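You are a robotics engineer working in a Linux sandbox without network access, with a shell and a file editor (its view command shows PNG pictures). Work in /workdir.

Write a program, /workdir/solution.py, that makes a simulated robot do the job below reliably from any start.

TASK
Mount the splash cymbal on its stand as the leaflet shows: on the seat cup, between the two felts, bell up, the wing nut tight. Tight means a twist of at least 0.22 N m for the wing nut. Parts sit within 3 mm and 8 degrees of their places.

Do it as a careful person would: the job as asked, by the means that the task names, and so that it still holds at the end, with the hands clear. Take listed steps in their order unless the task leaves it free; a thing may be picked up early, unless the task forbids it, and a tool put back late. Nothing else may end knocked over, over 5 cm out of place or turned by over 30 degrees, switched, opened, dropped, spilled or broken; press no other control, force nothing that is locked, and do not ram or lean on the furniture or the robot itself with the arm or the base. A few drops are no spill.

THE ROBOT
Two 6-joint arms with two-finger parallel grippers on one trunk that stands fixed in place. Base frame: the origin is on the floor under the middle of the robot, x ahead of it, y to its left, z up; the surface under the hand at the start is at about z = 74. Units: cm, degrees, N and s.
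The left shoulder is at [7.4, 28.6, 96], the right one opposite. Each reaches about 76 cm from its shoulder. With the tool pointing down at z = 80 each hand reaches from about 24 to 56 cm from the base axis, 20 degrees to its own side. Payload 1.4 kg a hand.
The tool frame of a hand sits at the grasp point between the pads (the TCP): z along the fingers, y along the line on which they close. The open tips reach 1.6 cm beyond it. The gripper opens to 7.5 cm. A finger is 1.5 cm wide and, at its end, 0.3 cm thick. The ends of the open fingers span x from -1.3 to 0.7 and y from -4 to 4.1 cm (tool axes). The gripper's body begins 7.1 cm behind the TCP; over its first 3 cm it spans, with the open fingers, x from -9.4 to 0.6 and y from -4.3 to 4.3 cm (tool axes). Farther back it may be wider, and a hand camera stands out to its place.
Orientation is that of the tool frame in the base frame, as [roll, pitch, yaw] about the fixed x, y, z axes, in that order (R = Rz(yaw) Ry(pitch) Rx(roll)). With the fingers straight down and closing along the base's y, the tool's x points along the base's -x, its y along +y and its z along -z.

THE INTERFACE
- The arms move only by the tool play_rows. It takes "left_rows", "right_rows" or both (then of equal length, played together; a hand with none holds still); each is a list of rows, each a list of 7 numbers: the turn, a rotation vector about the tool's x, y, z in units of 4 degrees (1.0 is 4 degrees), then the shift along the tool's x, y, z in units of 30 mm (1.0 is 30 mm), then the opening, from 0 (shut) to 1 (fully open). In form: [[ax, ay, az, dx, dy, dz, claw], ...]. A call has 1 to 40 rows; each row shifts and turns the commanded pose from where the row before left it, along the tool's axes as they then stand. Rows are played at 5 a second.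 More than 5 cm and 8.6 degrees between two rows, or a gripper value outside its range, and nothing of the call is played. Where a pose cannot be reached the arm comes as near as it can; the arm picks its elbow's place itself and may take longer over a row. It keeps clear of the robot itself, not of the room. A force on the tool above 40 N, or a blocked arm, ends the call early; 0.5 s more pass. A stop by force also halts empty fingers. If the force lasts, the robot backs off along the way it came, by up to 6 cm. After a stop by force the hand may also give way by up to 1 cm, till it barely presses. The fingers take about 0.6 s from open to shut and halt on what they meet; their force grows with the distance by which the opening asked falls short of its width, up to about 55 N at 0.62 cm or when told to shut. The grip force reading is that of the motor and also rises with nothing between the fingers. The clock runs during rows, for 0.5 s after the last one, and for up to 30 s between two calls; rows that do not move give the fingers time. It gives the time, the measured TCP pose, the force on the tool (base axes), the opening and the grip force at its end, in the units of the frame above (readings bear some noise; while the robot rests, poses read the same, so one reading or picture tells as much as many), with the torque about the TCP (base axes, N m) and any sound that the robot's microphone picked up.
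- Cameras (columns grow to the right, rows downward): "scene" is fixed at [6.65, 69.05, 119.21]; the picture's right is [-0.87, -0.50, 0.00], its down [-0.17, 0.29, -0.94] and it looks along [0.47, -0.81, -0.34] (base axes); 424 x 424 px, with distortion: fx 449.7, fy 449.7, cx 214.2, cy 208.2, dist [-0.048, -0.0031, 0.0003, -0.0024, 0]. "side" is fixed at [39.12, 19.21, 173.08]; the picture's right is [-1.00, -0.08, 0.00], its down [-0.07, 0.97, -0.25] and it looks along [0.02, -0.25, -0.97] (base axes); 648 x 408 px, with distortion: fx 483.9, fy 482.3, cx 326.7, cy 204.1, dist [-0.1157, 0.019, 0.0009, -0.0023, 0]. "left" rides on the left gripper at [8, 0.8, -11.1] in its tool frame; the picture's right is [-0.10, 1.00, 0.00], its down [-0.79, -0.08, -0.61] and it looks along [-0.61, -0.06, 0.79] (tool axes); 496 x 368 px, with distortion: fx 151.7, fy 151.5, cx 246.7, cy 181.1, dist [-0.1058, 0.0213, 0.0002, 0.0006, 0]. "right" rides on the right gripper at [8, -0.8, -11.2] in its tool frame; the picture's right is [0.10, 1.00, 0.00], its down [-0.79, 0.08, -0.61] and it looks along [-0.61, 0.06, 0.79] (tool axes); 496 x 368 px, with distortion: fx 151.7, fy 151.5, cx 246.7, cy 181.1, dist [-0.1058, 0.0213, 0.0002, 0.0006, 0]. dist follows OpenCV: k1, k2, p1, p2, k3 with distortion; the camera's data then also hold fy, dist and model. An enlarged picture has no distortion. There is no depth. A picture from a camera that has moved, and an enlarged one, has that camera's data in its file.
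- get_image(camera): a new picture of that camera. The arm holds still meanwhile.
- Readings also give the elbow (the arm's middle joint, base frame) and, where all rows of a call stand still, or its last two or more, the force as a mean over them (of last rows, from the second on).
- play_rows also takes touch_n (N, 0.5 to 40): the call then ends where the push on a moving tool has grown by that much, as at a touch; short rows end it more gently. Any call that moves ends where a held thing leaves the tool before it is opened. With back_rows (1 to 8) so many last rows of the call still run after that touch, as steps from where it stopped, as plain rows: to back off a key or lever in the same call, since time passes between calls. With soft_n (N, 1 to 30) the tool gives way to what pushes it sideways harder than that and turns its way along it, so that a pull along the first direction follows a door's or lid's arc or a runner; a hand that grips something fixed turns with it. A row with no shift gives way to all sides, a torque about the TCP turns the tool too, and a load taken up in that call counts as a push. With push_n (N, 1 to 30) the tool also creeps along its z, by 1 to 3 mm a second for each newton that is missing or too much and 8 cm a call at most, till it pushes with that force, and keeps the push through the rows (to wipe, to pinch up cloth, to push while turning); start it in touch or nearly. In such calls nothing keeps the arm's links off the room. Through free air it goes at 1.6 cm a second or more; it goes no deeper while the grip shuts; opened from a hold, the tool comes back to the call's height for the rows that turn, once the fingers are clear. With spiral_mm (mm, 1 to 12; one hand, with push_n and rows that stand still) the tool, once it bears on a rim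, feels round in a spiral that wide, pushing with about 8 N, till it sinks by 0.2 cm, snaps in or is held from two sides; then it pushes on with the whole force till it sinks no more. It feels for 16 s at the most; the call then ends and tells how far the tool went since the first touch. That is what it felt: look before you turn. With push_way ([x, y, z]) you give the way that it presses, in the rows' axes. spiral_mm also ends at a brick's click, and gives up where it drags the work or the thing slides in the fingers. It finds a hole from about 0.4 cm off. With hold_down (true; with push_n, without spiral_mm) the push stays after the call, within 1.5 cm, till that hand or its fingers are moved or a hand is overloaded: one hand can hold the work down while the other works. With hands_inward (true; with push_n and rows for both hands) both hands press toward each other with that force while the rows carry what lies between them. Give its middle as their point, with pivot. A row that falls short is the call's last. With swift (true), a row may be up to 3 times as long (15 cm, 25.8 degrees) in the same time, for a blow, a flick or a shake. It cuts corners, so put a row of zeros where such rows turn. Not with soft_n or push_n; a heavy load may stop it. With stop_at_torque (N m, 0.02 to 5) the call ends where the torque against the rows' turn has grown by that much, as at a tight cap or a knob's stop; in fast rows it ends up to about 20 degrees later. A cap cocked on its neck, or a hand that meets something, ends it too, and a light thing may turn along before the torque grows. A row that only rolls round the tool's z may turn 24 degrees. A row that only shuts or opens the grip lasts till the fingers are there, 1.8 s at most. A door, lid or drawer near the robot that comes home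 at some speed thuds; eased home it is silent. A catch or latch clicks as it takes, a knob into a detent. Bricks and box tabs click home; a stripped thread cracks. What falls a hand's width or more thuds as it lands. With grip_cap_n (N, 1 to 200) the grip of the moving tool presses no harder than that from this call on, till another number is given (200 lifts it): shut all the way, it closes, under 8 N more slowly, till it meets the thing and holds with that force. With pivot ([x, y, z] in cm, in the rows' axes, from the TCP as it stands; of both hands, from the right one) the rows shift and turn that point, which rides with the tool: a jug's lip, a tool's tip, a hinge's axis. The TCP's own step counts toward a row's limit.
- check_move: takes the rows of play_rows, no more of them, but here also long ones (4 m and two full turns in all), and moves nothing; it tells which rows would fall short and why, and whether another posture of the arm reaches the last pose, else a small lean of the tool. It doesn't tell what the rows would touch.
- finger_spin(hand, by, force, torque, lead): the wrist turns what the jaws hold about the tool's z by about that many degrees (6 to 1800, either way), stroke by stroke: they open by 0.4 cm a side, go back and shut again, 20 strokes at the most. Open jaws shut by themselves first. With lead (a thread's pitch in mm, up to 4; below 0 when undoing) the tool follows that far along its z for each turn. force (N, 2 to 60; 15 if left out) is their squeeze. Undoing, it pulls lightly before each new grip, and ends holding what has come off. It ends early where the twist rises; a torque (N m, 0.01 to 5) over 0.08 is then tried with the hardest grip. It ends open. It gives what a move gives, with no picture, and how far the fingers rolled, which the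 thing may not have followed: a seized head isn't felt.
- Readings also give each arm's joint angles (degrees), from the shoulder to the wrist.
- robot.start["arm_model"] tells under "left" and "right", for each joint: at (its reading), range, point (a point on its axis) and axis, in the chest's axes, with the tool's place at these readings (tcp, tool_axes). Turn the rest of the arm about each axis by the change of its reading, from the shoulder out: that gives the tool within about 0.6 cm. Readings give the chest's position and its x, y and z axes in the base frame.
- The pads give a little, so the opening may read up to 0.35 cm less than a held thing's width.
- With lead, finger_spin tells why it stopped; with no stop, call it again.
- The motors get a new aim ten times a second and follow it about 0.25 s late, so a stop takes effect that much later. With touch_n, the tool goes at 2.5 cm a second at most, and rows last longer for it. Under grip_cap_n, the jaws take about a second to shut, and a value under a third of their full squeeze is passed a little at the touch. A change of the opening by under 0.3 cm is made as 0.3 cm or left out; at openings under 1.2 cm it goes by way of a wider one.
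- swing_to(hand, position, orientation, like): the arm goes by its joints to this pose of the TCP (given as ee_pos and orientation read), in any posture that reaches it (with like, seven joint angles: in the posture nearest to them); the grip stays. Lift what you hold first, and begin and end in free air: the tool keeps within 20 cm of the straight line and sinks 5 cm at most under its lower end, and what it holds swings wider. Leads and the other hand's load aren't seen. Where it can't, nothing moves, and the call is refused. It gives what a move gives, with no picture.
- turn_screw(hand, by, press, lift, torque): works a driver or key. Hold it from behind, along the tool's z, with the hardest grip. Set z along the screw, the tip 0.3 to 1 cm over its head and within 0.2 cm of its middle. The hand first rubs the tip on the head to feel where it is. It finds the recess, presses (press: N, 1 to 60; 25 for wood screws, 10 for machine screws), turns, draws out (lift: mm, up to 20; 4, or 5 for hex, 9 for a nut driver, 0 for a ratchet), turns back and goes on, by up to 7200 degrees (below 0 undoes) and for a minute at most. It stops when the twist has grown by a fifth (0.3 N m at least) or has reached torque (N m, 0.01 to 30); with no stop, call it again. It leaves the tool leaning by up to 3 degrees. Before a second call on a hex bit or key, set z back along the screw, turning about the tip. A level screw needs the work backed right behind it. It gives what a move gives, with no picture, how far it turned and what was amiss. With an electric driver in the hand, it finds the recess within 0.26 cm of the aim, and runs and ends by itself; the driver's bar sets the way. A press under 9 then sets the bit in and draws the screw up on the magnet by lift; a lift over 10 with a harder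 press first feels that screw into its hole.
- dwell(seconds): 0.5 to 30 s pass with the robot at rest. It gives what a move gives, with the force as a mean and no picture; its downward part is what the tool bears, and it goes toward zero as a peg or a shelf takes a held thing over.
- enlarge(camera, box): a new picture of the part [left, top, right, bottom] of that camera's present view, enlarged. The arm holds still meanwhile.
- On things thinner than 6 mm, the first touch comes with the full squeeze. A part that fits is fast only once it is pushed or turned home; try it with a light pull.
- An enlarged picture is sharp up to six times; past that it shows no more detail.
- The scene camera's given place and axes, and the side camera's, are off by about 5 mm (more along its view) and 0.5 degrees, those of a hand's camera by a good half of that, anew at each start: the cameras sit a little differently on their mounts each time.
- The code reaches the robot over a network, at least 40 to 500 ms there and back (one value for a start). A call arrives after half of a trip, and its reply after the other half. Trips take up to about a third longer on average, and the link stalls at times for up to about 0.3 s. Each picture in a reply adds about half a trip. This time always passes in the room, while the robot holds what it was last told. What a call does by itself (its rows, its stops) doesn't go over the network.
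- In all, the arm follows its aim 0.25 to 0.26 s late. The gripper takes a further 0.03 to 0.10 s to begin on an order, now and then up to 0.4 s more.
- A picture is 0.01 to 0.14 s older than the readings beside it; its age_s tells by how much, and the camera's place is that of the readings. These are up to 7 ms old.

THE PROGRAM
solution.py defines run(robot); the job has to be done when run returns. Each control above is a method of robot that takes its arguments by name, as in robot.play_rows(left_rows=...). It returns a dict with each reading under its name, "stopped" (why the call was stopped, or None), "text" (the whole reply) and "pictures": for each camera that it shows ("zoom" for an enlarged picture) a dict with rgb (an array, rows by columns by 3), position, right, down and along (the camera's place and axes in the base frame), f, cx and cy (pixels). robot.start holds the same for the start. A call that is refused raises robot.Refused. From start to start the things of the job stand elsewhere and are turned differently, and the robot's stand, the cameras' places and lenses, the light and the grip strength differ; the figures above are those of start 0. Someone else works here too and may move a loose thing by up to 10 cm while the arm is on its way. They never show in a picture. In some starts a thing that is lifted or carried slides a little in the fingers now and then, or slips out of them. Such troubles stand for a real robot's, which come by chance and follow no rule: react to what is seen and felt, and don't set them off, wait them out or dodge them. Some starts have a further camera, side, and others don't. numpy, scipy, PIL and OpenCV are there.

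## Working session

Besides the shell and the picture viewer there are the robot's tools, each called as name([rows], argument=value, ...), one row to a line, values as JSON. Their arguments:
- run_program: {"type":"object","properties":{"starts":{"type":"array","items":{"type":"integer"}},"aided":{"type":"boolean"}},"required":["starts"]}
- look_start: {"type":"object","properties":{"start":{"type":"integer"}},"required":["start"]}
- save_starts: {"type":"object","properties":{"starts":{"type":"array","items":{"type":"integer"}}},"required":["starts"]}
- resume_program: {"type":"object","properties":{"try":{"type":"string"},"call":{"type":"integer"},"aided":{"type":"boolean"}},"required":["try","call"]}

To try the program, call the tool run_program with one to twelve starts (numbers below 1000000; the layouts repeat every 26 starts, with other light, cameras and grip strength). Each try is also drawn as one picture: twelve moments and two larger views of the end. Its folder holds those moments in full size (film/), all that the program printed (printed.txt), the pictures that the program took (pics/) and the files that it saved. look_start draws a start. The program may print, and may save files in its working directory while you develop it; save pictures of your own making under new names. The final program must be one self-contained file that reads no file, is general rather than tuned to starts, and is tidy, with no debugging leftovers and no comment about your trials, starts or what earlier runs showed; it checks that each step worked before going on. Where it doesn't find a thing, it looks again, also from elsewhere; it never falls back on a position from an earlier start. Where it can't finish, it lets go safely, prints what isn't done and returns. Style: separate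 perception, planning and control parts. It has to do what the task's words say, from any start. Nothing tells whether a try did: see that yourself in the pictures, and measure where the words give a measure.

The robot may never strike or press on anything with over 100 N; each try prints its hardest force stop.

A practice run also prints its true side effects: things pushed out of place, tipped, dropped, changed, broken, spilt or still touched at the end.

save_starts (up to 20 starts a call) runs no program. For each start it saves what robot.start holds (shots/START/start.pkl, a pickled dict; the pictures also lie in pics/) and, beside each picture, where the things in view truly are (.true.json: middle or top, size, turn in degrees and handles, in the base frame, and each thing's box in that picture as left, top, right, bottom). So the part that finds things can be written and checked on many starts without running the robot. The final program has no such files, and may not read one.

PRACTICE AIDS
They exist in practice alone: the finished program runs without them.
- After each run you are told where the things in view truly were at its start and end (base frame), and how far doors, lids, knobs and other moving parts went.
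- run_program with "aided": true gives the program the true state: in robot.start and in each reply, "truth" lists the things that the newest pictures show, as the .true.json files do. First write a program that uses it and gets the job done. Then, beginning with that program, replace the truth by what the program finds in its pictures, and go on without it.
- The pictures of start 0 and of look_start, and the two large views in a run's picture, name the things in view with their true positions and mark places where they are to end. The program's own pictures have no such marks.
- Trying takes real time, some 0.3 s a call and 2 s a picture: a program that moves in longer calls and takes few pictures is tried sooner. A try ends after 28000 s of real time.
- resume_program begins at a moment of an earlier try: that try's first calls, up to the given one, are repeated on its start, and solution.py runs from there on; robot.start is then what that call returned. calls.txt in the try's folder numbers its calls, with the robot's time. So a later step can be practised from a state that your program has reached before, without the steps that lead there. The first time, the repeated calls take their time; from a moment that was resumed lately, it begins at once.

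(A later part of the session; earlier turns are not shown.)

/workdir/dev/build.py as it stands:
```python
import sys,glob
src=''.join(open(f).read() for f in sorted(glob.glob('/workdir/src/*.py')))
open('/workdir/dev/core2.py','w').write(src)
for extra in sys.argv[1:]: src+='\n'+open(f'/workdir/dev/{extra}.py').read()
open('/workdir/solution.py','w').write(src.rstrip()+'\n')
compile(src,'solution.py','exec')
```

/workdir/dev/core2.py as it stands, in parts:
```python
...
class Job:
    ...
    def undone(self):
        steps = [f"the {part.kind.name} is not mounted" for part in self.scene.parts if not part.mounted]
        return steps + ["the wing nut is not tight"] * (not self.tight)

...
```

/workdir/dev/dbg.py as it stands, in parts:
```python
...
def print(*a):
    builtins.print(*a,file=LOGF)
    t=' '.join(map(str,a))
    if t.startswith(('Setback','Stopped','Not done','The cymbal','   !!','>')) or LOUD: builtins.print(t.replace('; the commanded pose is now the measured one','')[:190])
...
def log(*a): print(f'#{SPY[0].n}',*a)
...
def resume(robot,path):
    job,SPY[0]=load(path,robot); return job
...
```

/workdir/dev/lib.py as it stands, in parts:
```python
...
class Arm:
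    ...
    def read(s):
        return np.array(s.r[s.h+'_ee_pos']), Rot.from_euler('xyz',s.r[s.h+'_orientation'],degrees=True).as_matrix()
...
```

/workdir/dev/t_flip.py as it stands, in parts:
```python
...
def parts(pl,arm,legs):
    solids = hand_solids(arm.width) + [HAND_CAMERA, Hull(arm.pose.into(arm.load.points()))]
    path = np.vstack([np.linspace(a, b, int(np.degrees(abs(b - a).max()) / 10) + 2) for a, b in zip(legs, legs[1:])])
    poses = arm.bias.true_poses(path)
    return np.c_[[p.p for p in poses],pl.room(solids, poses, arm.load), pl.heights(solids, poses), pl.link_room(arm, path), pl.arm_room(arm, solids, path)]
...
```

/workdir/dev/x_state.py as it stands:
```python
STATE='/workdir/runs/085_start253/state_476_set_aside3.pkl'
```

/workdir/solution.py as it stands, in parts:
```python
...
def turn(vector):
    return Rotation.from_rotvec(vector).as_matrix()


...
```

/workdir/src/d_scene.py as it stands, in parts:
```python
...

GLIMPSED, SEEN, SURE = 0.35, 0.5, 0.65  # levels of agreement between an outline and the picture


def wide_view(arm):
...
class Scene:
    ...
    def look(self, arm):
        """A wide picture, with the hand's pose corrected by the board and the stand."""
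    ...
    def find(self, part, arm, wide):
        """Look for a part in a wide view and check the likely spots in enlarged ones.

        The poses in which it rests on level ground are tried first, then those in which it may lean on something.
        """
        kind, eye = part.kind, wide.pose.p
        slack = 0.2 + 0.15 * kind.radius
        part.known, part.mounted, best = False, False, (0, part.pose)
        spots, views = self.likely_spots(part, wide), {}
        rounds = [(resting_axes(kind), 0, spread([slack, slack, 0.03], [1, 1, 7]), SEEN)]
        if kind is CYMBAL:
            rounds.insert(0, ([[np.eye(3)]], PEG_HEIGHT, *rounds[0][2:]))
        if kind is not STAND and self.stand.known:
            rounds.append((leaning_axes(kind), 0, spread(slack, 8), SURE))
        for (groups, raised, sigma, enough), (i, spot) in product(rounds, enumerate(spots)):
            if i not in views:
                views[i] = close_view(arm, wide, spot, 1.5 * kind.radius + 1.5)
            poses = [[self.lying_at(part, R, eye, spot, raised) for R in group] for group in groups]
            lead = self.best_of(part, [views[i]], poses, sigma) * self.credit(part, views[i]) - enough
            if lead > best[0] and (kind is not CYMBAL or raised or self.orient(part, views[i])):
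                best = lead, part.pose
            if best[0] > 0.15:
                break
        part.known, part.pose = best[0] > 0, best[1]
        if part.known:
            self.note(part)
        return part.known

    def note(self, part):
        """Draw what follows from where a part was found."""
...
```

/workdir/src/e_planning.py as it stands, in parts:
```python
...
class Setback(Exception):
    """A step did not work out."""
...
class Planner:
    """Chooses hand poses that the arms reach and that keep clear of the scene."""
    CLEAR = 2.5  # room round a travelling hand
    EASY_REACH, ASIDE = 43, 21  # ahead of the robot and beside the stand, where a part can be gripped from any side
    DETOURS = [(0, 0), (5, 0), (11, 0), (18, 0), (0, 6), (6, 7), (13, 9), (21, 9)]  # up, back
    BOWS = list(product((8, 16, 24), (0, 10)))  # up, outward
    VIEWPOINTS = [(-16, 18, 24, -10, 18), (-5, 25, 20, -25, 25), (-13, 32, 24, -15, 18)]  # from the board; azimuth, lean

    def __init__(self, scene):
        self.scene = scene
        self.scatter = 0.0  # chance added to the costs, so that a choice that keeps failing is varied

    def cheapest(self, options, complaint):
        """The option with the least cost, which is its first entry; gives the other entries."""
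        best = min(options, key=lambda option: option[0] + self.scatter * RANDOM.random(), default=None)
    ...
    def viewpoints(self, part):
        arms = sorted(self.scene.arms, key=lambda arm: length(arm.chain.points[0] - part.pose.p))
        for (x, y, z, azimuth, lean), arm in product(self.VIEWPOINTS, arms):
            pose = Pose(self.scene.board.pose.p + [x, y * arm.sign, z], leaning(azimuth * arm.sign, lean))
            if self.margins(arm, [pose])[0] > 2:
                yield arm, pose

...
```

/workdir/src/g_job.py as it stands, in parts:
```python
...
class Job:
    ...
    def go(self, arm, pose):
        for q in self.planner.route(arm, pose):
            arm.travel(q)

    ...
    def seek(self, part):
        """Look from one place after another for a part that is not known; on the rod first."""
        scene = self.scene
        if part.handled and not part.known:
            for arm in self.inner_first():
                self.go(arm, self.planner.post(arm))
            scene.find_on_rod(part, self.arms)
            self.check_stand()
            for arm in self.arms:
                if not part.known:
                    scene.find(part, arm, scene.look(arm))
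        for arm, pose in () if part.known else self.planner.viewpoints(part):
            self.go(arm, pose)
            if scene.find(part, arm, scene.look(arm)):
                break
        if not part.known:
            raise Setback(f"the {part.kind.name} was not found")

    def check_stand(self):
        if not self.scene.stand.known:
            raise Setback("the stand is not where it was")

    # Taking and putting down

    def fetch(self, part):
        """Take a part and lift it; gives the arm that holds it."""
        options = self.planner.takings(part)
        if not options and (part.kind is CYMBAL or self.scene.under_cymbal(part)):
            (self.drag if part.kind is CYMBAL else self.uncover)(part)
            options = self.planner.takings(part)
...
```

```bash
cd /workdir; cat src/c_fitting.py src/f_arm.py
```

```text
# ======================================================================================
# Perception: fitting outlines to pictures
# ======================================================================================

RANDOM = np.random.default_rng(0)
LOOKS = {  # how the log colour steps on the way out of a body
    "grey": np.array([0.5, 0.5, -1]),
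    "brass": np.array([-0.5, -0.5, 1]),
    "dark": np.ones(3) / 3,
    "red": np.array([-1.0, 1, 0]),
}


def log_colour(rgb):
    return np.log(rgb + np.float32(14))


def camera_pose(picture):
    axes = np.array([picture["right"], picture["down"], picture["along"]], float).T
    return Pose(picture["position"], turn(turn_of(axes)))


class View:
    """A picture from a camera that is mounted on a thing."""

    def __init__(self, picture, carrier, mount):
        self.rgb = np.asarray(picture["rgb"], np.float32)
        self.carrier, self.mount = carrier, mount
        self.f = np.array([picture["f"], picture.get("fy", picture["f"])])
        self.centre = np.array([picture["cx"], picture["cy"]])
        self.dist = np.array(picture.get("dist", np.zeros(5)), float)
        self.size = np.array(self.rgb.shape[1::-1])

    @property
    def pose(self):
        return self.carrier.pose @ self.mount

    def project(self, x):
        q = self.pose.into(x)
        u, v = (q[..., i] / np.maximum(q[..., 2], 1e-3) for i in (0, 1))
        k1, k2, p1, p2, k3 = self.dist
        r2 = np.minimum(u * u + v * v, 25)
        gain = 1 + r2 * (k1 + r2 * (k2 + r2 * k3))
        bent = [u * gain + 2 * p1 * u * v + p2 * (r2 + 2 * u * u), v * gain + p1 * (r2 + 2 * v * v) + 2 * p2 * u * v]
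        return np.stack(bent, -1) * self.f + self.centre

    def shows(self, x, cover):
        """Which of the points are in the picture and not behind one of the covering things."""
        uv = self.project(x)
        seen = ((uv > 2) & (uv < self.size - 3)).all(-1)
        for thing in cover:
            seen[seen] = ~thing.hides(self.pose.p, x[seen])
        return seen

    def sample(self, uv):
        uv = uv.astype(np.float32)
        return cv2.remap(self.rgb, uv[..., 0], uv[..., 1], cv2.INTER_LINEAR, borderMode=cv2.BORDER_REPLICATE)


class Trace:
    """The visible contour of one thing in one view, with the picture's edges across it."""

    def __init__(self, view, thing, cover=()):
        self.view, self.thing = view, thing
        eye = view.pose.p
        spacing = 3.5 * max(length(thing.pose.p - eye), 8) / view.f[0]
        pieces = [piece for solid in thing.solids for piece in solid.contour(thing.local(eye), spacing)]
        x, tangent, outward = (np.vstack([piece[i] for piece in pieces]) for i in range(3))
        x, tangent, outward = thing.pose.out(x * thing.scale), tangent @ thing.pose.R.T, outward @ thing.pose.R.T
        keep = view.shows(x + 0.02 * unit(outward), [thing, *cover])
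        self.x, self.uv = x[keep], view.project(x[keep])
        self.looks = np.concatenate([np.full(len(piece[0]), piece[3]) for piece in pieces])[keep]
        slope = np.stack([(view.project(self.x + 1e-3 * e) - self.uv) / 1e-3 for e in np.eye(3)], -1)
        self.along = unit(np.einsum("nij,nj->ni", slope, tangent[keep]))
        self.across = self.along[:, ::-1] * [1, -1]
        self.across[np.einsum("ni,nij,nj->n", self.across, slope, outward[keep]) < 0] *= -1
        self.slope = np.einsum("ni,nij->nj", self.across, slope)
        self.good = np.zeros(len(self.x), bool)

    def jacobian(self, body):
        """Pixels across the contour for each shift and turn of a body."""
        sign = (body is self.thing) - (body is self.view.carrier)
        return sign * np.c_[self.slope, np.cross(self.x - body.pose.p, self.slope)]

    def colours(self, offsets):
        """Colours at offsets across the contour, smoothed along it."""
        uv = self.uv[:, None] + offsets[..., None] * self.across[:, None]
        span = np.clip(self.view.f[0] / 220, 1.2, 3.6)
        return np.mean([self.view.sample(uv + k * self.along[:, None]) for k in np.linspace(-span, span, 5)], axis=0)

    def tint(self):
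        """How much redder than green, and greener than blue, the thing is just inside its contour."""
        return -np.diff(np.median(log_colour(self.colours(np.array([-3.0])))[:, 0], axis=0))

    def response(self, reach):
        """Edge strength at the offsets -reach..reach, in half pixels."""
        c = log_colour(self.colours(np.arange(-2 * reach - 3, 2 * reach + 4) / 2))
        step = (c[:, 6:] + c[:, 5:-1] + c[:, 4:-2] - c[:, 2:-4] - c[:, 1:-5] - c[:, :-6]) / 3
        strength = np.sqrt((step ** 2).mean(2))
        for look, weights in LOOKS.items():
            strength[self.looks == look] = np.maximum(step[self.looks == look] @ weights, 0)
        return strength

    def edges(self, reach):
        """The offset of the likeliest edge at each point, and how far it can be trusted."""
        strength = self.response(reach + 2)
        offsets = np.arange(strength.shape[1]) / 2 - reach - 2
        strength *= (strength >= maximum_filter1d(strength, 5, axis=1)) & (abs(offsets) <= reach)
        best = (np.sqrt(strength) * np.exp(-(offsets / reach) ** 2)).argmax(1)
        offset, peak = offsets[best], strength[np.arange(len(best)), best]
        for _ in range(2):
            light = self.colours(offset[:, None] + np.linspace(-2, 2, 9)) ** 2.2
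            jump = light[:, -1] - light[:, 0]
            share = np.einsum("nsc,nc->n", light - light[:, :1], jump) / ((jump ** 2).sum(1) + 1e-6)
            offset = offset + np.clip(2 - (share - 0.5) / 2, -0.6, 0.6)
        return offset, np.clip((peak - 0.02) / 0.12, 0, 1)


def search(body, sigma, traces, count=600):
    """Move a body to where its contours lie best on edges, within about 2.5 sigma; gives a score."""
    traces = [trace for trace in traces if len(trace.x)]
    if not traces:
        return 0.0
    J = np.vstack([trace.jacobian(body) for trace in traces]) * sigma
    reach = int(np.clip(2.5 * np.percentile(length(J), 90), 4, 70))
    strength = np.vstack([trace.response(reach) for trace in traces])
    strength = strength / (strength + 0.15)
    strength = np.pad(strength - 0.7 * gaussian_filter1d(strength, 16, axis=1), ((0, 0), (1, 1)))
    pool, scale = np.zeros((1, 6)), 1.1
    for width in np.geomspace(max(reach / 7, 1), 0.7, 7):
        soft = gaussian_filter1d(maximum_filter1d(strength, int(2 * width) * 2 + 1, axis=1), width, axis=1)
        soft[:, [0, -1]] = 0
        first = len(pool) == 1
        scatter = np.linalg.inv(np.eye(6) / scale ** 2 + (0 if first else J.T @ J / len(J) / (2 * width) ** 2))
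        parents = pool[RANDOM.integers(len(pool), size=3 * count if first else count)]
        pool = np.vstack([pool, parents + RANDOM.normal(size=parents.shape) @ np.linalg.cholesky(scatter).T])
        columns = np.clip(np.rint(2 * (pool @ J.T + reach)).astype(int) + 1, 0, soft.shape[1] - 1)
        score = soft[np.arange(len(J)), columns].mean(1) - 0.003 * (pool ** 2).sum(1)
        pool, scale = pool[np.argsort(-score)[:30]], scale * 0.7
    body.pose = body.pose.moved(pool[0] * sigma)
    return score.max()


def refine(priors, make_traces, reaches=(5, 3, 2)):
    """Robust least squares over the poses of several bodies, given as {body: (pose, sigma)}."""
    stiffness = np.concatenate([sigma for _, sigma in priors.values()]) ** -2.0
    for reach in reaches:
        traces = [trace for trace in make_traces() if len(trace.x)]
        if not traces:
            return [], np.diag(1 / stiffness)
        J = np.vstack([np.hstack([trace.jacobian(body) for body in priors]) for trace in traces])
        offset, trust = (np.concatenate(column) for column in zip(*[trace.edges(reach) for trace in traces]))
        strain = np.concatenate([body.pose.minus(pose) for body, (pose, _) in priors.items()])
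        step = np.zeros(len(strain))
        for width in np.geomspace(reach, max(reach / 3, 0.8), 6):
            weight = trust / (1 + ((offset - J @ step) / width) ** 2) ** 2
            information = J.T @ (weight[:, None] * J) + np.diag(stiffness)
            step = np.linalg.solve(information, J.T @ (weight * offset) - stiffness * strain)
        for body, change in zip(priors, step.reshape(-1, 6)):
            body.pose = body.pose.moved(change)
    good = (abs(offset - J @ step) < 1.2) & (trust > 0.25)
    for trace, share in zip(traces, np.split(good, np.cumsum([len(trace.x) for trace in traces]))):
        trace.good = share
    return traces, np.linalg.inv(information)


def agreement(traces, thing=None):
    """The share of an outline that lies on edges; a short outline counts for less."""
    good = [trace.good for trace in traces if thing in (None, trace.thing)]
    return sum(g.sum() for g in good) / max(sum(len(g) for g in good), 40)


# ======================================================================================
# Control: the arms
# ======================================================================================

class Bias:
    """Kalman filter for how the true hand pose differs from what the motors read.

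    State: joint offsets, a steady pose offset, and a local one that fades as the arm moves on.
    """
    SAG = np.radians([0, 0.54, 0, 2.5, 0, 0]) / 30
    LOCAL = spread(0.13, 0.2) ** 2

    def __init__(self, chain, q):
        self.chain, self.q = chain, q
        self.x = np.zeros(18)
        joints = np.radians([0.8, 0.7, 0.5, 2.6, 1.1, 2.0])
        mix = np.eye(18)
        mix[6:9, :6] = -chain.frames(q)[2][0, :3]
        self.P = mix @ np.diag(np.r_[joints ** 2, spread(0.5, 0.4) ** 2, self.LOCAL]) @ mix.T

    def joint_offsets(self, q):
        _, R, jacobian, _ = self.chain.frames(q)
        lever = jacobian[:, 2] + np.cross(jacobian[:, 3:].transpose(0, 2, 1), -15 * R[:, None, :, 2])[..., 2]
        return self.x[:6] - self.SAG * lever

    def true_poses(self, q):
        return [pose.moved(self.x[6:12] + self.x[12:]) for pose in self.chain.poses(q + self.joint_offsets(q))]

    def joints_for(self, poses, seed):
        offset = self.x[6:12] + self.x[12:]
        q, short = self.chain.solve([pose.moved(-offset) for pose in poses], seed)
        return q - self.joint_offsets(q), short

    def advance(self, q):
        keep = np.exp(-np.linalg.norm(q - self.q) / 0.6 - 0.02)
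        fade = np.r_[np.ones(12), np.full(6, keep)]
        self.q, self.x = q, fade * self.x
        self.P = self.P * np.outer(fade, fade) + np.diag(np.r_[np.zeros(12), self.LOCAL * (1 - keep ** 2)])

    def sensitivity(self):
        return np.c_[self.chain.frames(self.q)[2][0], np.eye(6), np.eye(6)]

    def sigma(self):
        H = self.sensitivity()
        return np.sqrt(np.diag(H @ self.P @ H.T))

    def observe(self, pose, covariance):
        self.advance(self.q)
        H = self.sensitivity()
        gain = self.P @ H.T @ np.linalg.inv(H @ self.P @ H.T + covariance)
        start, self.P = self.x, self.P - gain @ H @ self.P
        for _ in range(3):
            self.x = start + gain @ (pose.minus(self.true_poses(self.q)[0]) + H @ (self.x - start))


class Friction:
    """Each joint trails its aim by centre + BAND * direction; the centre is learnt while it moves."""
    BAND = np.radians([0.14, 0.85, 0.44, 0.35, 0.32, 0.35])

    def __init__(self):
        self.centre, self.doubt = np.zeros(6), np.full(6, 5.0)

    def lag(self, direction):
        return self.centre + self.BAND * direction

    def learn(self, lag, direction, moved):
        surprise = lag - self.lag(direction)
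        sliding = (direction != 0) & ((abs(moved) > np.radians(0.08)) | (surprise * direction > 0))
        self.doubt += 5 * min(length(moved), 0.5) + 0.05
        gain = sliding * self.doubt / (self.doubt + 1)
        self.centre += gain * surprise
        self.doubt *= 1 - gain


class Arm:
    """One arm with its gripper; poses are true ones, as the pictures tell them."""
    OPENING = 7.5
    STIFFNESS = np.array([80, 80, 80, 12, 10, 10])  # of the joints, N m per radian

    def __init__(self, robot, side):
        self.robot, self.side, self.sign = robot, side, 1 if side == "left" else -1
        self.chain = Chain(robot.start, side)
        self.friction = Friction()
        self.reply = robot.start
        self.q = self.read_joints()
        self.bias = Bias(self.chain, self.q)
        self.hand = Thing([])
        self.calibrated = False
        self.mount = self.read_pose().inv() @ camera_pose(robot.start["pictures"][side])
        self.aim, self.aim_q = self.read_pose(), self.q
        self.direction = np.zeros(6)
        self.claw = 1.0
        self.load = None
        self.update(robot.start)

    def reading(self, name):
        return self.reply[f"{self.side}_{name}"]

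    @property
    def width(self):
        return self.reading("width")

    @property
    def pose(self):
        return self.hand.pose

    def read_pose(self):
        turned = Rotation.from_euler("xyz", self.reading("orientation"), degrees=True)
        return Pose(self.reading("ee_pos"), turned.as_matrix())

    def read_joints(self):
        """The joints' readings, refined by that of the pose."""
        q = np.radians(self.reading("joint angles"))[Chain.JOINTS]
        p, R, jacobian, _ = (column[0] for column in self.chain.frames(q))
        weight = np.radians(0.03) / spread(0.012, 0.04)
        J = jacobian * weight[:, None]
        return q + np.linalg.solve(J.T @ J + np.eye(6), J.T @ (weight * self.read_pose().minus(Pose(p, R))))

    def update(self, reply):
        self.reply = reply
        self.q = self.read_joints()
        self.bias.advance(self.q)
        self.hand.solids = hand_solids(self.width)
        self.place_hand(self.bias.true_poses(self.q)[0])

    def place_hand(self, pose):
        if self.load is not None:
            self.load.pose = pose @ self.hand.pose.inv() @ self.load.pose
        self.hand.pose = pose

    def observe(self, pose, covariance):
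        self.bias.observe(pose, covariance + np.diag(spread(0.005, 0.02) ** 2))
        self.place_hand(self.bias.true_poses(self.q)[0])

    def joints_for(self, poses, nearby=False):
        return self.bias.joints_for(poses, self.q if nearby else self.chain.home)

    def play(self, rows, **options):
        """Play rows; tells what cut them short, if anything did."""
        for first in range(0, len(rows), 40):
            reply = self.robot.play_rows(**{self.side + "_rows": rows[first:first + 40]}, **options)
            self.update(reply)
            if trouble := reply["stopped"] or "out of reach" in reply["text"] and "a pose was out of reach":
                self.aim, self.aim_q, self.direction = self.read_pose(), self.q, np.zeros(6)
                return trouble
        return ""

    def row_to(self, aim):
        """Rows that take the commanded pose to aim, each within the allowed step."""
        step = self.aim.inv() @ aim
        turning = turn_of(step.R)
        n = int(max(np.linalg.norm(step.p) / 4.5, np.degrees(np.linalg.norm(turning)) / 8)) + 1
        self.aim = aim
        return [[*map(float, np.degrees(turning) / n / 4), *map(float, step.p @ turn(turning * k / n) / n / 3),
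                 float(self.claw)] for k in range(n)]

    def command(self, aims):
        """Run through joint aims; a stop, a shortfall or the loss of the load is a setback."""
        trouble = self.play([row for aim in self.chain.poses(np.array([*aims, aims[-1]])) for row in self.row_to(aim)])
        part = self.load
        if part and part.known and ("left the tool" in trouble or self.width < min(part.grip.widths[0] / 2, 0.3)):
            part.known, trouble = False, f"the {part.kind.name} left the fingers"
        if trouble:
            raise Setback(trouble)

    def follow(self, path, free=True):
        """Run through joint postures, leading each joint by its friction."""
        before = last = self.q
        aims = []
        for q in path:
            moving = abs(q - last) > np.radians(0.03)
            self.direction = np.where(moving, np.sign(q - last), self.direction)
            self.aim_q = np.where(moving, q + self.friction.lag(self.direction), self.aim_q)
            last = np.where(moving, q, last)
            aims.append(np.clip(self.aim_q, self.chain.low + 0.01, self.chain.high - 0.01))
        self.command(aims)
        if not free:
            return
        if length(self.reading("wrist_force")) > 8 and length(self.chain.poses(last)[0].p - self.read_pose().p) > 0.8:
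            self.follow(np.linspace(self.q, before, 6)[1:], free=False)
            raise Setback(f"the {self.side} hand met something")
        self.friction.learn(self.aim_q - self.q, self.direction, self.q - before)

    @staticmethod
    def easing(steps):
        return (1 - np.cos(np.linspace(0, np.pi, int(1.5 * steps) + 3)[1:])) / 2

    def travel(self, q):
        """Go to a posture by the joints."""
        reach = length(self.chain.poses(q)[0].p - self.read_pose().p)
        steps = self.easing(max(np.degrees(abs(q - self.q).max()) / 5, reach / 2.5))
        self.follow(self.q + steps[:, None] * (q - self.q))

    def trace(self, poses, free=True):
        path, short = self.joints_for(poses, nearby=True)
        if short.max() > 0.3:
            raise Setback(f"the {self.side} arm does not reach a pose")
        self.follow(path, free)

    def move(self, pose, free=True):
        """Go to a pose along a straight line; free tells that nothing is touched on the way."""
        way = pose.minus(self.pose)
        steps = self.easing(max(length(way[:3]) / 1.5, np.degrees(length(way[3:])) / 4))
        self.trace([self.pose.moved(s * way) for s in steps], free)

    def settle(self, pose, within, tries=4):
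        """Move to a pose and take out what the friction leaves over."""
        for _ in range(tries):
            miss = pose.minus(self.pose)
            if length(miss[:3]) > within or np.degrees(length(miss[3:])) > 10 * within:
                self.move(pose)

    def press(self, poses, point, forces):
        """Run through poses while pushing on a point, by aiming the soft joints beyond them."""
        path = self.joints_for(poses, nearby=True)[0]
        wrenches = np.c_[forces, np.cross(point - np.array([pose.p for pose in poses]), forces)] / 100
        self.follow(path + np.einsum("nij,ni->nj", self.chain.frames(path)[2], wrenches) / self.STIFFNESS, False)

    def relax(self):
        """Stop pushing: aim at where the arm is."""
        aims = np.linspace(self.aim_q, self.q, 4)[1:]
        self.aim_q, self.direction = self.q, np.zeros(6)
        self.command(aims)

    def touch_down(self):
        self.play(self.row_to(self.aim.shifted((BOARD_Z - self.pose.p[2]) * UP)), touch_n=6)
        self.relax()

    def grip(self, width, force=200):
        self.claw = width / self.OPENING
        for _ in range(3):
            if not self.play([[0, 0, 0, 0, 0, 0, float(self.claw)]] * 2, grip_cap_n=force):
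                break

    def take(self, part):
        """Shut on a part; tells whether the fingers met what they should."""
        self.grip(0, part.grip.squeeze)
        if not part.grip.widths[0] < self.width < part.grip.widths[1]:
            return False
        self.load, part.pose, part.handled, part.mounted = part, part.gripped(self.pose), True, False
        if part.grip is FELT.grip:
            part.scale = np.array([1, self.width / (2 * FELT.radius), 1])
        return True

    def unload(self):
        part, self.load = self.load, None
        part.scale = np.ones(3)
        return part
```

```bash
cd /workdir; cp -r src dev/src_087; python3 - <<'EOF'
import re
def sub(path, old, new):
    s=open(path).read()
    assert s.count(old)==1,(path,old,s.count(old))
    open(path,'w').write(s.replace(old,new))
sub('src/e_planning.py','(-13, 32, 24, -15, 18)]  # from the board; azimuth, lean','(-13, 32, 24, -15, 18)]  # off the board; azimuth, lean')
sub('src/d_scene.py','''GLIMPSED, SEEN, SURE = 0.35, 0.5, 0.65  # levels of agreement between an outline and the picture
''','''GLIMPSED, SEEN, SURE = 0.35, 0.5, 0.65  # levels of agreement between an outline and the picture
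CONVINCING = 0.15  # a lead over the level asked for that ends a search
''')
sub('src/d_scene.py','''        """Look for a part in a wide view and check the likely spots in enlarged ones.
''','''        """Look for a part in a wide view and check the likely spots in enlarged ones; gives the best fit's lead.
''')
sub('src/d_scene.py','''            if best[0] > 0.15:
                break
        part.known, part.pose = best[0] > 0, best[1]
        if part.known:
            self.note(part)
        return part.known

''','''            if best[0] > CONVINCING:
                break
        self.accept(part, *best)
        return best[0]

    def accept(self, part, lead, pose):
        part.known, part.pose = lead > 0, pose
        if part.known:
            self.note(part)

''')
sub('src/g_job.py','''            self.check_stand()
            for arm in self.arms:
                if not part.known:
                    scene.find(part, arm, scene.look(arm))
        for arm, pose in () if part.known else self.planner.viewpoints(part):
            self.go(arm, pose)
            if scene.find(part, arm, scene.look(arm)):
                break
        if not part.known:
            raise Setback(f"the {part.kind.name} was not found")
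''','''            self.check_stand()
        if part.known:
            return
        best = 0, part.pose
        for arm in self.lookouts(part):
            lead = scene.find(part, arm, scene.look(arm))
            if lead > best[0]:
                best = lead, part.pose
            if lead > CONVINCING:
                break
        scene.accept(part, *best)
        if not part.known:
            raise Setback(f"the {part.kind.name} was not found")

    def lookouts(self, part):
        """The arms to look with, each brought to its viewpoint in turn."""
        if part.handled:
            yield from self.arms
        for arm, pose in self.planner.viewpoints(part):
            self.go(arm, pose)
            yield arm
''')
EOF
python3 dev/build.py; awk 'length>120' solution.py; cat dev/res.sh dev/x_res.py dev/dbg.py dev/x_cand.py dev/x_views.py
```

```text
#!/bin/bash
# res.sh RUN_START CALL [extras]
f=$(ls /workdir/runs/$1/state_$2_*.pkl | head -1); echo "STATE='$f'" > /workdir/dev/x_state.py; shift; shift; python3 /workdir/dev/build.py dbg x_state x_res "$@"; echo $f
def run(robot):
    job=resume(robot,STATE)
    def survey(j): pass
    Job.survey=survey
    for step in job.do, job.leave:
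        try: step()
        except Impasse as e: print('Stopped',e)
    print('>',job.undone()); log('end')
# ---- development harness ----
import pickle, sys, os
np.set_printoptions(precision=2,suppress=True,linewidth=170)
import builtins
LOGF=open('log.txt','a',buffering=1)
def print(*a):
    builtins.print(*a,file=LOGF)
    t=' '.join(map(str,a))
    if t.startswith(('Setback','Stopped','Not done','The cymbal','   !!','>')) or LOUD: builtins.print(t.replace('; the commanded pose is now the measured one','')[:190])
LOUD=False
class Spy:
    def __init__(s,robot): s.r=robot; s.start=robot.start; s.n=0; s.truth={}; s.Refused=robot.Refused; s.note(robot.start)
    def note(s,r):
        seen={}
        for t in r.get('truth') or []: seen.setdefault(t['name'],[]).append(t)
        s.truth.update(seen)
    def __getattr__(s,k):
        if k.startswith('__') or k=='r': raise AttributeError(k)
        f=getattr(s.r,k)
        def g(**kw):
            r=f(**kw); s.n+=1; s.note(r)
            if k not in('get_image','enlarge'):
                extra=[l for l in r['text'].split('\n') if l and not l.startswith(('time_s','left_','right_','chest','right joints','left joints','stops so far')) and 'stops so far' not in l]
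                if extra or r['stopped']: print('   !!',s.n,str(extra)[:300])
            return r
        return g
    def __getstate__(s): return dict(n=s.n,truth=s.truth)
    def __setstate__(s,d): s.__dict__.update(d)
    def T(s,name): return ' '.join(f"{t['centre']} yaw{t['yaw']} tilt{t['tilt']}" for t in s.truth.get(name,[]))
def overlay(view, traces, scale=2):
    im = cv2.resize((255*(view.rgb[..., ::-1]/255)**.75).astype(np.uint8), None, fx=scale, fy=scale, interpolation=cv2.INTER_CUBIC)
    for t in traces:
        if t.view is not view: continue
        for u, g in zip(t.uv, getattr(t, 'good', np.ones(len(t.uv), bool))):
            cv2.circle(im, (int(((u[0] + .5) * scale - .5) * 16), int(((u[1] + .5) * scale - .5) * 16)), 7, (0, 255, 0) if g else (255, 0, 255), -1, cv2.LINE_AA, 4)
    return im
LAST=[]; NSAVE=[0]
_refine=refine
def refine(*a,**k):
    r=_refine(*a,**k); LAST[:]=r[0]; return r
def shot(tag,views=None,traces=None):
    traces=LAST if traces is None else traces
    views=views or list({id(t.view):t.view for t in traces}.values())
    os.makedirs('ov',exist_ok=True)
    for v in views:
        NSAVE[0]+=1; cv2.imwrite(f'ov/{NSAVE[0]:03d}_{tag}.jpg',overlay(v,traces),[1,90])
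Pose.__repr__=lambda s:f'{s.p} t{np.degrees(np.arcsin(s.R[:2,2]))}'
def state(a,tag=''):
    print(f'#{a.robot.n}',tag,a.side[0],a.pose.p,'lag',a.aim.p-a.read_pose().p,'F',a.reading('wrist_force'),'T',a.reading('torque'),'w',a.width,a.reading('grasp_force'))
class Pk(pickle.Pickler):
    def reducer_override(s,o):
        if isinstance(o,Kind): return (eval,('__import__("builtins").DEVG["%s"]'%{'stand':'STAND','seat cup':'CUP','felt':'FELT','cymbal':'CYMBAL','wing nut':'NUT'}[o.name],))
        if isinstance(o,type) and globals().get(o.__name__) is o: return (eval,('__import__("builtins").DEVG["%s"]'%o.__name__,))
        return NotImplemented
import builtins; builtins.DEVG=globals()
def save(obj,spy,tag):
    for a in obj.arms: a.reply={k:v for k,v in a.reply.items() if k!='pictures'}
    Pk(open(f'state_{spy.n}_{tag}.pkl','wb')).dump(obj); print('saved',spy.n,tag)
def load(path,robot):
    obj=pickle.load(open(path,'rb')); spy=obj.arms[0].robot; spy.r=robot; spy.start=robot.start; spy.Refused=robot.Refused
    return obj,spy

NAMES={'seat cup':'seat cup','wing nut':'wing nut','felt':'cymbal felt','cymbal':'splash cymbal','stand':'cymbal stand'}
SPY=[None]
def al(P): return f'az{bearing(P.R[:,2]):.0f} l{np.degrees(np.arccos(-P.R[2,2])):.0f}'
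def log(*a): print(f'#{SPY[0].n}',*a)
def tru(p):
    T=SPY[0].truth.get(NAMES[p.kind.name])
    if not T: return ''
    t=min(T,key=lambda t:length(np.array(t['centre'])-p.middle)); return f"| truth {t['centre']} y{t['yaw']} t{t['tilt']}"
def hook(cls,name,after=None,before=None):
    f=getattr(cls,name)
    def g(*a,**k):
        c=before(*a,**k) if before else None
        r=f(*a,**k)
        if after: after(r,c,*a,**k)
        return r
    setattr(cls,name,g)
BEST=[0]
hook(Scene,'best_of',lambda r,c,*a:BEST.__setitem__(0,r))
def _find(r,c,s,p,a,w): log('find',p.kind.name,a.side[0],r,f'{BEST[0]:.2f}',*[t.tint() for t in LAST if t.thing is p],p.middle,f't{p.pose.tilt():.0f} y{bearing(p.pose.R[:,0]):.0f}',tru(p)); shot('find_'+p.kind.name,traces=s.traces([LAST[0].view],[p]) if LAST else []); (not r) and shot('findwide',[w],[])
hook(Scene,'find',_find)
hook(Scene,'find_board',lambda r,c,s,v:(log('board',r,s.board.pose.p,f'{bearing(s.board.pose.R[:,0]):.1f} {agreement(LAST):.2f}'),shot('board')))
def _look(r,c,s,a):
    b,t=agreement(LAST,s.board),agreement(LAST,s.stand); d=a.pose.minus(c)
    if b<.62 or t<.4 or length(d[:3])>.5 or VERB: log('look',a.side[0],f'board {b:.2f} stand {t:.2f} d',d[:3],np.degrees(d[3:])); shot('look',[r])
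hook(Scene,'look',_look,lambda s,a:a.pose)
hook(Scene,'confirm',lambda r,c,s,p,a,w:(log('confirm',p.kind.name,a.side[0],al(a.pose),r,f'{agreement(LAST):.2f}',p.pose.p-c.p,f't{p.pose.tilt():.0f}',[t.tint() for t in LAST]),shot('confirm')),lambda s,p,a,w:p.pose)
def _gauge(r,c,s,p,arms,groups=None):
    log('gauge',p.kind.name,r>=GLIMPSED,f'{agreement(LAST,p):.2f} rod {agreement(LAST,s.stand):.2f} hole',p.hole-s.on_rod(ROD_TOP),f't{p.pose.tilt():.1f} y{bearing(p.pose.R[:,0]):.0f} d',p.pose.p-c.p,tru(p),'tint',*[t.tint() for t in LAST if t.thing is p])
    if len(arms)>1 or agreement(LAST,p)<.6 or VERB: shot('gauge',[v for v in {id(t.view):t.view for t in LAST}.values() if v.f[0]>160])
hook(Scene,'gauge',_gauge,lambda s,p,*a:p.pose)
hook(Arm,'take',lambda r,c,a,p:log('take',r,'w',a.width,'F',a.reading('wrist_force'),'off',c),lambda a,p:a.pose.into(p.hold)-p.grip.pad)
hook(Job,'lower',lambda r,c,j,a:log('lower',r,al(a.pose),'F',a.reading('wrist_force'),'w',a.width))
hook(Job,'sink',lambda r,c,j,a,h:SPY[0].n-c>1 and log('sink',f'{h:.1f}',SPY[0].n-c,r),lambda j,a,h:SPY[0].n)
hook(Job,'engage',lambda r,c,j,a:log('engage',r,RISE))
TW=[]; RISE=[0]
hook(Arm,'move',lambda r,c,a,*x,**k:RISE.__setitem__(0,round(float(a.pose.p[2]-c),2)),lambda a,*x,**k:a.pose.p[2])
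hook(Arm,'press',lambda r,c,a,*x:TW.append((a.reading('torque')[2],*a.reading('wrist_force'))))
def _screw(r,c,j,a,g,**k):
    T=np.array(TW); log('screw',a.side[0],r,c,'->',al(a.pose),'w',a.width,'T',T[:,0],'Fz',T[-1,3],f'lat {length(T[:,1:3]).max():.1f}',SPY[0].T('cymbal stand'),'drift',(j.scene.stand.middle-j.scene.stand.origin)[:2]); TW.clear()
hook(Job,"screw",_screw,lambda j,a,g,**k:al(a.pose))
def _step(j,step,*a):
    if SAVE: save(j,SPY[0],step.__name__+(str(j.scene.parts.index(a[0])) if a else ''))
hook(Job,'persevere',None,_step)
FL=[]
hook(Arm,'follow',lambda r,c,a,path,free=True:FL.append(dict(n=SPY[0].n,side=a.side,q0=c[0],aim0=c[1],x=c[2],path=np.array(path),aim=a.aim_q,q=a.q,dir=a.direction,free=free,J=a.chain.frames(a.q)[2][0],load=a.load and a.load.kind.name,F=a.reading('wrist_force'),T=a.reading('torque'))),lambda a,*x,**k:(a.q,a.aim_q,a.friction.centre.copy()))
def peek(a,tag,x=None):
    w=wide_view(a); p=a.load; v=close_view(a,w,a.pose.out([0,0,1]),3.6); shot(tag,[v],[Trace(v,p,[a.hand])] if p else [])
def _lifted(a,c,j,p):
    if p.grip is not p.kind.grip: peek(a,'lifted'); log('lifted',a.width,tru(p))
hook(Job,'fetch',_lifted)
def _bo(j,a,k):
    if a.load and a.load.known and a.pose.p[2]<80: peek(a,'down'); log('down',al(a.pose),a.width,a.load.middle,f't{a.load.pose.tilt():.0f}',tru(a.load),a.reading('wrist_force'))
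hook(Job,'back_off',None,_bo)
def _lg(j):
    for a in j.arms:
        if a.load and not a.load.known:
            wide_view(a); [wide_view(o) for o in j.arms if o is not a]
            print('> lost',a.load.kind.name,'at',a.load.middle,'w',a.width,'from',a.load.origin,'stand',j.scene.stand.pose.p[:2],'now',SPY[0].T(NAMES[a.load.kind.name]))
hook(Job,'let_go',None,_lg)
VERB=False; SAVE=True
_run=run
def run(robot):
    SPY[0]=Spy(robot); _run(SPY[0]); pickle.dump(FL,open('follow.pkl','wb')); log('end',SPY[0].r.dwell(seconds=.5)['time_s'])
def resume(robot,path):
    job,SPY[0]=load(path,robot); return job
def _ov(r,c,s,p,v):
    holes = Thing(CYMBAL_HOLE, p.pose), Thing(CYMBAL_HOLE, p.pose @ OVERTURNED)
    print('orient',r,np.array([search(hole, spread(0.15, 0), [Trace(v, hole, s.cover(p))], 100) for hole in holes]),f't{c.tilt():.0f} t{p.pose.tilt():.0f}',p.middle,tru(p))
hook(Scene,'orient',_ov,lambda s,p,v:p.pose)
def _stroke(j,a,nut,*x):
    if SAVE and nut.pose.p[2]<j.scene.on_rod(nut.seat+.12)[2]: j.args=(j.arms.index(a),*x); save(j,SPY[0],'stroke')
    STROKES[0]+=1
    if STROKES[0]>50: raise Impasse('dev cap')
STROKES=[0]
hook(Job,'stroke',None,_stroke)
def _route(f):
    def g(s,a,P):
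        try: return f(s,a,P)
        except Setback as e: log('route failed',a.side,a.pose.p,al(a.pose),'->',P.p,al(P),a.width); raise
    return g
Planner.route=_route(Planner.route)
CANDS=[]
def metrics(s,part,view):
    t=Trace(view,part,s.cover(part))
    if not len(t.x): return 0,0,0
    st=t.response(14); pk=(st>=maximum_filter1d(st,5,axis=1))&(st>0.05)
    near=maximum_filter1d(pk.astype(float),5,axis=1)
    chance=np.r_[near[:,:20].mean(0),near[:,-20:].mean(0)].mean()
    P=part.pose; sc=search(part,spread(.005,.05),[t],20); part.pose=P
    wide=maximum_filter1d(st,5,axis=1); ratio=(wide[:,28]>1.5*np.median(wide,axis=1)).mean()
    return chance,sc,ratio
_credit=Scene.credit
def _cr(s,part,view):
    c=_credit(s,part,view)
    if part.kind is NUT:
        T=SPY[0].truth; off=s.stand.middle-T['cymbal stand'][0]['centre']; off[2]=0
        d=length(T['wing nut'][0]['centre']+off-part.middle)
        log('cand',f'{"TRUE" if d<1.3 else "near" if d<3 else "false"} ag {BEST[0]:.2f} cr {c:.2f} chance %.2f search %.2f ratio %.2f'%metrics(s,part,view),part.middle,f't{part.pose.tilt():.0f}',Trace(view,part,s.cover(part)).tint())
    return c
Scene.credit=_cr
def run(robot):
    job=resume(robot,STATE); sc=job.scene; nut=sc.parts[-1]; nut.known=False
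    def keep(arm):
        sc.find(nut,arm,sc.look(arm)); nut.known=False
    for arm in job.inner_first(): job.go(arm,job.planner.post(arm))
    for arm in job.arms: keep(arm)
    for arm,pose in job.planner.viewpoints(nut):
        job.go(arm,pose); keep(arm)
```

```bash
cd /workdir; ls runs | tail -30; ls runs/085_start253 | head -30; grep -n "Setback\|STATE\|state" runs/085_start253/log.txt | head -60
```

```text
080_start234
080_start235
080_start236
080_start237
080_start238
080_start239
080_start240
080_start241
080_start242
080_start243
080_start244
080_start245
081_start243
082_start243
083_start243
084_start243
085_start246
085_start247
085_start248
085_start249
085_start250
085_start251
085_start252
085_start253
085_start254
085_start255
085_start256
085_start257
086_start253
087_start253
calls.txt
film
film.png
follow.pkl
log.txt
ov
pics
printed.txt
solution.py
state_0_survey.pkl
state_15_mount0.pkl
state_172_mount2.pkl
state_224_mount3.pkl
state_269_fasten4.pkl
state_476_set_aside3.pkl
state_501_set_aside2.pkl
state_527_set_aside4.pkl
state_58_mount1.pkl
state_948_withdraw.pkl
21:Setback: the felt left the fingers.
27:Setback: the felt is not where it was.
64:Setback: the wing nut left the fingers.
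72:Setback: stopped in row 1 (right hand): the held thing left the tool; the commanded pose is now the measured one.
73:Setback: the wing nut left the fingers.
86:Setback: the wing nut is not where it was.
96:Setback: the wing nut was not found.
111:Setback: the wing nut cannot be gripped.
119:Setback: the wing nut cannot be gripped.
124:Setback: the wing nut cannot be gripped.
134:Setback: the wing nut was not found.
145:Setback: the wing nut cannot be gripped.
152:Setback: the wing nut cannot be gripped.
162:Setback: the wing nut is not where it was.
163:Setback: the wing nut cannot be gripped.
171:Setback: the wing nut cannot be gripped.
178:Setback: the wing nut cannot be gripped.
184:Setback: the wing nut cannot be gripped.
190:Setback: the wing nut is not where it was.
```

```bash
cd /workdir; awk 'length>120' src/*.py; bash dev/res.sh 085_start253 269 x_cand; sed -n 55,100p runs/085_start253/log.txt | cut -c1-200
```

```text
/workdir/runs/085_start253/state_269_fasten4.pkl
#263 gauge felt True 0.75 rod 0.96 hole [ 0.01  0.05 -1.41] t1.7 y35 d [-0.16  0.02 -0.01] | truth [40.1, 2.1, 90.9] y-69.0 t1 tint [0.59 0.14] [0.37 0.08]
#263 lower True az41 l30 F [1.9, 1.9, 0.9] w 3.0
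#269 gauge felt True 0.60 rod 0.94 hole [ 0.07  0.07 -2.42] t0.3 y35 d [0.07 0.06 0.03] | truth [40.1, 2.1, 90.0] y-70.0 t0 tint [0.58 0.13] [0.41 0.08]
saved 269 fasten4
#274 look r board 1.00 stand 0.03 d [0.03 0.15 0.13] [ 0.09 -0.1   0.02]
#275 confirm wing nut r az-58 l6 True 0.76 [-0.25  0.22  0.19] t88 [array([0.09, 0.09], dtype=float32)]
#281 take True w 1.37 F [0.9, 1.0, 2.2] off [ 0.05 -0.02 -0.06]
#284 lifted 1.37 | truth [36.7, -20.3, 79.9] y115.0 t89
   !! 287 ['stopped in row 14 (right hand): the held thing left the tool; the commanded pose is now the measured one']
Setback: the wing nut left the fingers.
> lost wing nut at [ 43.18 -19.06  80.53] w 0.0 from [ 37.75 -21.21  75.66] stand [40.46  1.29] now [47.1, -12.3, 75.8] yaw143.0 tilt90
#297 gauge wing nut False 0.28 rod 0.96 hole [ 0.01 -0.02 -1.  ] t0.0 y149 d [0. 0. 0.] | truth [47.1, -12.3, 75.8] y143.0 t90 tint [0.46 0.08] [0.41 0.05]
#301 find wing nut r True 0.77 [0.05 0.08] [ 47.7  -12.91  75.76] t91 y-36 | truth [47.1, -12.3, 75.8] y143.0 t90
#306 confirm wing nut r az133 l4 True 0.77 [0.14 0.09 0.03] t88 [array([0.1 , 0.11], dtype=float32)]
#312 take True w 1.37 F [1.0, 0.9, 1.9] off [-0.06  0.01  0.22]
#315 lifted 1.37 | truth [47.0, -12.4, 79.4] y143.0 t89
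   !! 316 ['stopped in row 1 (right hand): the held thing left the tool; the commanded pose is now the measured one']
Setback: stopped in row 1 (right hand): the held thing left the tool; the commanded pose is now the measured one.
Setback: the wing nut left the fingers.
> lost wing nut at [ 48.8  -24.83  80.77] w 0.0 from [ 47.7  -12.91  75.76] stand [40.51  1.42] now [50.6, -9.9, 75.8] yaw114.0 tilt90
#329 gauge wing nut False 0.29 rod 0.94 hole [ 0.05  0.08 -1.  ] t0.0 y40 d [0. 0. 0.] | truth [50.6, -9.9, 75.8] y114.0 t90 tint [0.2  0.37] [0.26 0.15]
#335 find wing nut r False 0.49 [0.04 0.04] [40.51  1.42 91.99] t0 y40 | truth [50.6, -9.9, 75.8] y114.0 t90
#340 find wing nut l False 0.25 [ 0.01 -0.01] [40.51  1.42 91.99] t0 y40 | truth [50.6, -9.9, 75.8] y114.0 t90
#347 find wing nut l False 0.51 [0.05 0.05] [40.51  1.42 91.99] t0 y40 | truth [50.6, -9.9, 75.8] y114.0 t90
#355 find wing nut r False 0.43 [0.03 0.03] [40.51  1.42 91.99] t0 y40 | truth [50.6, -9.9, 75.8] y114.0 t90
#362 find wing nut l False 0.37 [0.3  0.54] [40.51  1.42 91.99] t0 y40 | truth [50.6, -9.9, 75.8] y114.0 t90
#370 find wing nut r False 0.44 [0.22 0.39] [40.51  1.42 91.99] t0 y40 | truth [50.6, -9.9, 75.8] y114.0 t90
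#378 find wing nut l False 0.41 [0.04 0.02] [40.51  1.42 91.99] t0 y40 | truth [50.6, -9.9, 75.8] y114.0 t90
#385 find wing nut r True 0.72 [0.35 0.65] [37.58  5.93 90.76] t37 y-151 | truth [50.6, -9.9, 75.8] y114.0 t90
#392 confirm wing nut l az-54 l45 False 0.44 [ 0.04  0.08 -0.13] t36 [array([0.31, 0.66], dtype=float32)]
#397 find wing nut l False 0.45 [0.04 0.04] [37.53  6.01 90.63] t36 y-143 | truth [50.6, -9.9, 75.8] y114.0 t90
Setback: the wing nut is not where it was.
#403 gauge wing nut False 0.30 rod 0.95 hole [ 0.01  0.01 -1.  ] t0.0 y-143 d [0. 0. 0.] | truth [50.6, -9.9, 75.8] y114.0 t90 tint [0.27 0.18] [0.34 0.11]
#409 find wing nut r False 0.51 [0.06 0.06] [40.46  1.31 91.99] t0 y-143 | truth [50.6, -9.9, 75.8] y114.0 t90
#415 find wing nut l False 0.48 [0.01 0.01] [40.46  1.31 91.99] t0 y-143 | truth [50.6, -9.9, 75.8] y114.0 t90
#422 find wing nut l False 0.48 [0.24 0.39] [40.46  1.31 91.99] t0 y-143 | truth [50.6, -9.9, 75.8] y114.0 t90
#430 find wing nut r False 0.54 [0.37 0.49] [40.46  1.31 91.99] t0 y-143 | truth [50.6, -9.9, 75.8] y114.0 t90
#438 find wing nut l False 0.54 [0.04 0.03] [40.46  1.31 91.99] t0 y-143 | truth [50.6, -9.9, 75.8] y114.0 t90
#446 find wing nut r False 0.46 [0.2  0.37] [40.46  1.31 91.99] t0 y-143 | truth [50.6, -9.9, 75.8] y114.0 t90
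#454 find wing nut l False 0.47 [0.03 0.04] [40.46  1.31 91.99] t0 y-143 | truth [50.6, -9.9, 75.8] y114.0 t90
#462 find wing nut r False 0.39 [0.06 0.06] [40.46  1.31 91.99] t0 y-143 | truth [50.6, -9.9, 75.8] y114.0 t90
Setback: the wing nut was not found.
   !! 463 ['the left forearm leant on something, up to 4 N']
#470 gauge wing nut False 0.32 rod 0.94 hole [-0.02 -0.01 -1.  ] t0.0 y-143 d [0. 0. 0.] | truth [50.6, -9.9, 75.8] y114.0 t90 tint [0.8  0.17] [0.28 0.5 ]
#476 find wing nut r True 0.36 [0.28 0.46] [43.62  2.69 77.13] t91 y-149 | truth [50.6, -9.9, 75.8] y114.0 t90
saved 476 set_aside3
```

resume_program(try="085_start253", call=269, aided=true)

```text
start 253: the program ran to its end; ended at 1299 s after 530 calls; force stops 0; side effects: none; picture: runs/088_start253/film.png
truly, at the start (base frame, cm): seat cup middle [37.6, -10.8, 76.7], turned -62.0 degrees; cymbal felt middle [45.0, -10.5, 75.5], turned -90.0 degrees; splash cymbal middle [40.0, 20.0, 80.4], turned -90.0 degrees; cymbal felt middle [44.0, -19.0, 75.5], turned -90.0 degrees; wing nut middle [36.9, -20.5, 75.8], turned 116.0 degrees; cymbal stand middle [40.0, 2.0, 83.3], turned -90.0 degrees; grey parts board middle [40.0, 2.0, 77.8], turned -90.0 degrees
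truly, at the end (base frame, cm): seat cup middle [40.1, 2.1, 88.9], turned -51.0 degrees; cymbal felt middle [40.2, 2.1, 88.6], turned -145.0 degrees; splash cymbal middle [40.2, 2.1, 88.7], turned -106.0 degrees; cymbal felt middle [40.2, 2.1, 90.0], turned -71.0 degrees; wing nut middle [40.1, 2.0, 91.9], turned 146.0 degrees; address label middle [36.3, 69.0, 81.5], turned -90.0 degrees; label feeder middle [40.6, 69.0, 77.7], turned -90.0 degrees; cymbal stand middle [40.1, 2.0, 83.3], turned -91.0 degrees; grey parts board middle [40.0, 2.0, 77.8], turned -90.0 degrees
   !! 290 ['stopped in row 16 (right hand): the held thing left the tool']
Setback: the wing nut left the fingers.
> lost wing nut at [ 42.91 -19.17  80.3 ] w 0.0 from [ 37.75 -21.21  75.66] stand [40.45  1.31] now [45.9, -14.0, 75.8] yaw142.0 tilt125
   !! 319 ['stopped in row 5 (right hand): the held thing left the tool']
Setback: the wing nut left the fingers.
> lost wing nut at [ 46.09 -14.98  80.69] w 0.0 from [ 46.49 -14.64  75.77] stand [40.51  1.32] now [44.2, -12.8, 75.8] yaw-175.0 tilt90
> []
```

```bash
cd /workdir; cat > dev/x_unk.py <<'EOF'
def run(robot):
    job=resume(robot,STATE); job.scene.parts[-1].known=False
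    def survey(j): pass
    Job.survey=survey
    for step in job.do, job.leave:
        try: step()
        except Impasse as e: print('Stopped',e)
    print('>',job.undone()); log('end')
EOF
bash dev/res.sh 085_start253 476 x_cand x_unk
```

```text
/workdir/runs/085_start253/state_476_set_aside3.pkl
```

resume_program(try="085_start253", call=476, aided=true)

```text
start 253: the program ran to its end; ended at 2094 s after 485 calls; force stops 0; side effects: none; picture: runs/089_start253/film.png
truly, at the start (base frame, cm): seat cup middle [37.6, -10.8, 76.7], turned -62.0 degrees; cymbal felt middle [45.0, -10.5, 75.5], turned -90.0 degrees; splash cymbal middle [40.0, 20.0, 80.4], turned -90.0 degrees; cymbal felt middle [44.0, -19.0, 75.5], turned -90.0 degrees; wing nut middle [36.9, -20.5, 75.8], turned 116.0 degrees; cymbal stand middle [40.0, 2.0, 83.3], turned -90.0 degrees; grey parts board middle [40.0, 2.0, 77.8], turned -90.0 degrees
truly, at the end (base frame, cm): splash cymbal middle [40.2, 2.1, 88.7], turned -106.0 degrees; cymbal felt middle [40.2, 2.2, 90.0], turned -71.0 degrees; wing nut middle [40.1, 2.1, 91.9], turned -45.0 degrees; address label middle [36.3, 69.0, 81.5], turned -90.0 degrees; label feeder middle [40.6, 69.0, 77.7], turned -90.0 degrees; cymbal stand middle [40.1, 2.1, 83.3], turned -91.0 degrees; grey parts board middle [40.0, 2.0, 77.8], turned -90.0 degrees
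   !! 502 ['stopped in row 9 (right hand): the held thing left the tool']
Setback: the wing nut left the fingers.
> lost wing nut at [ 53.05 -12.67  83.  ] w 0.0 from [ 51.4  -10.32  75.8 ] stand [40.5   1.32] now [51.8, -13.9, 74.9] yaw139.0 tilt90
> []
```

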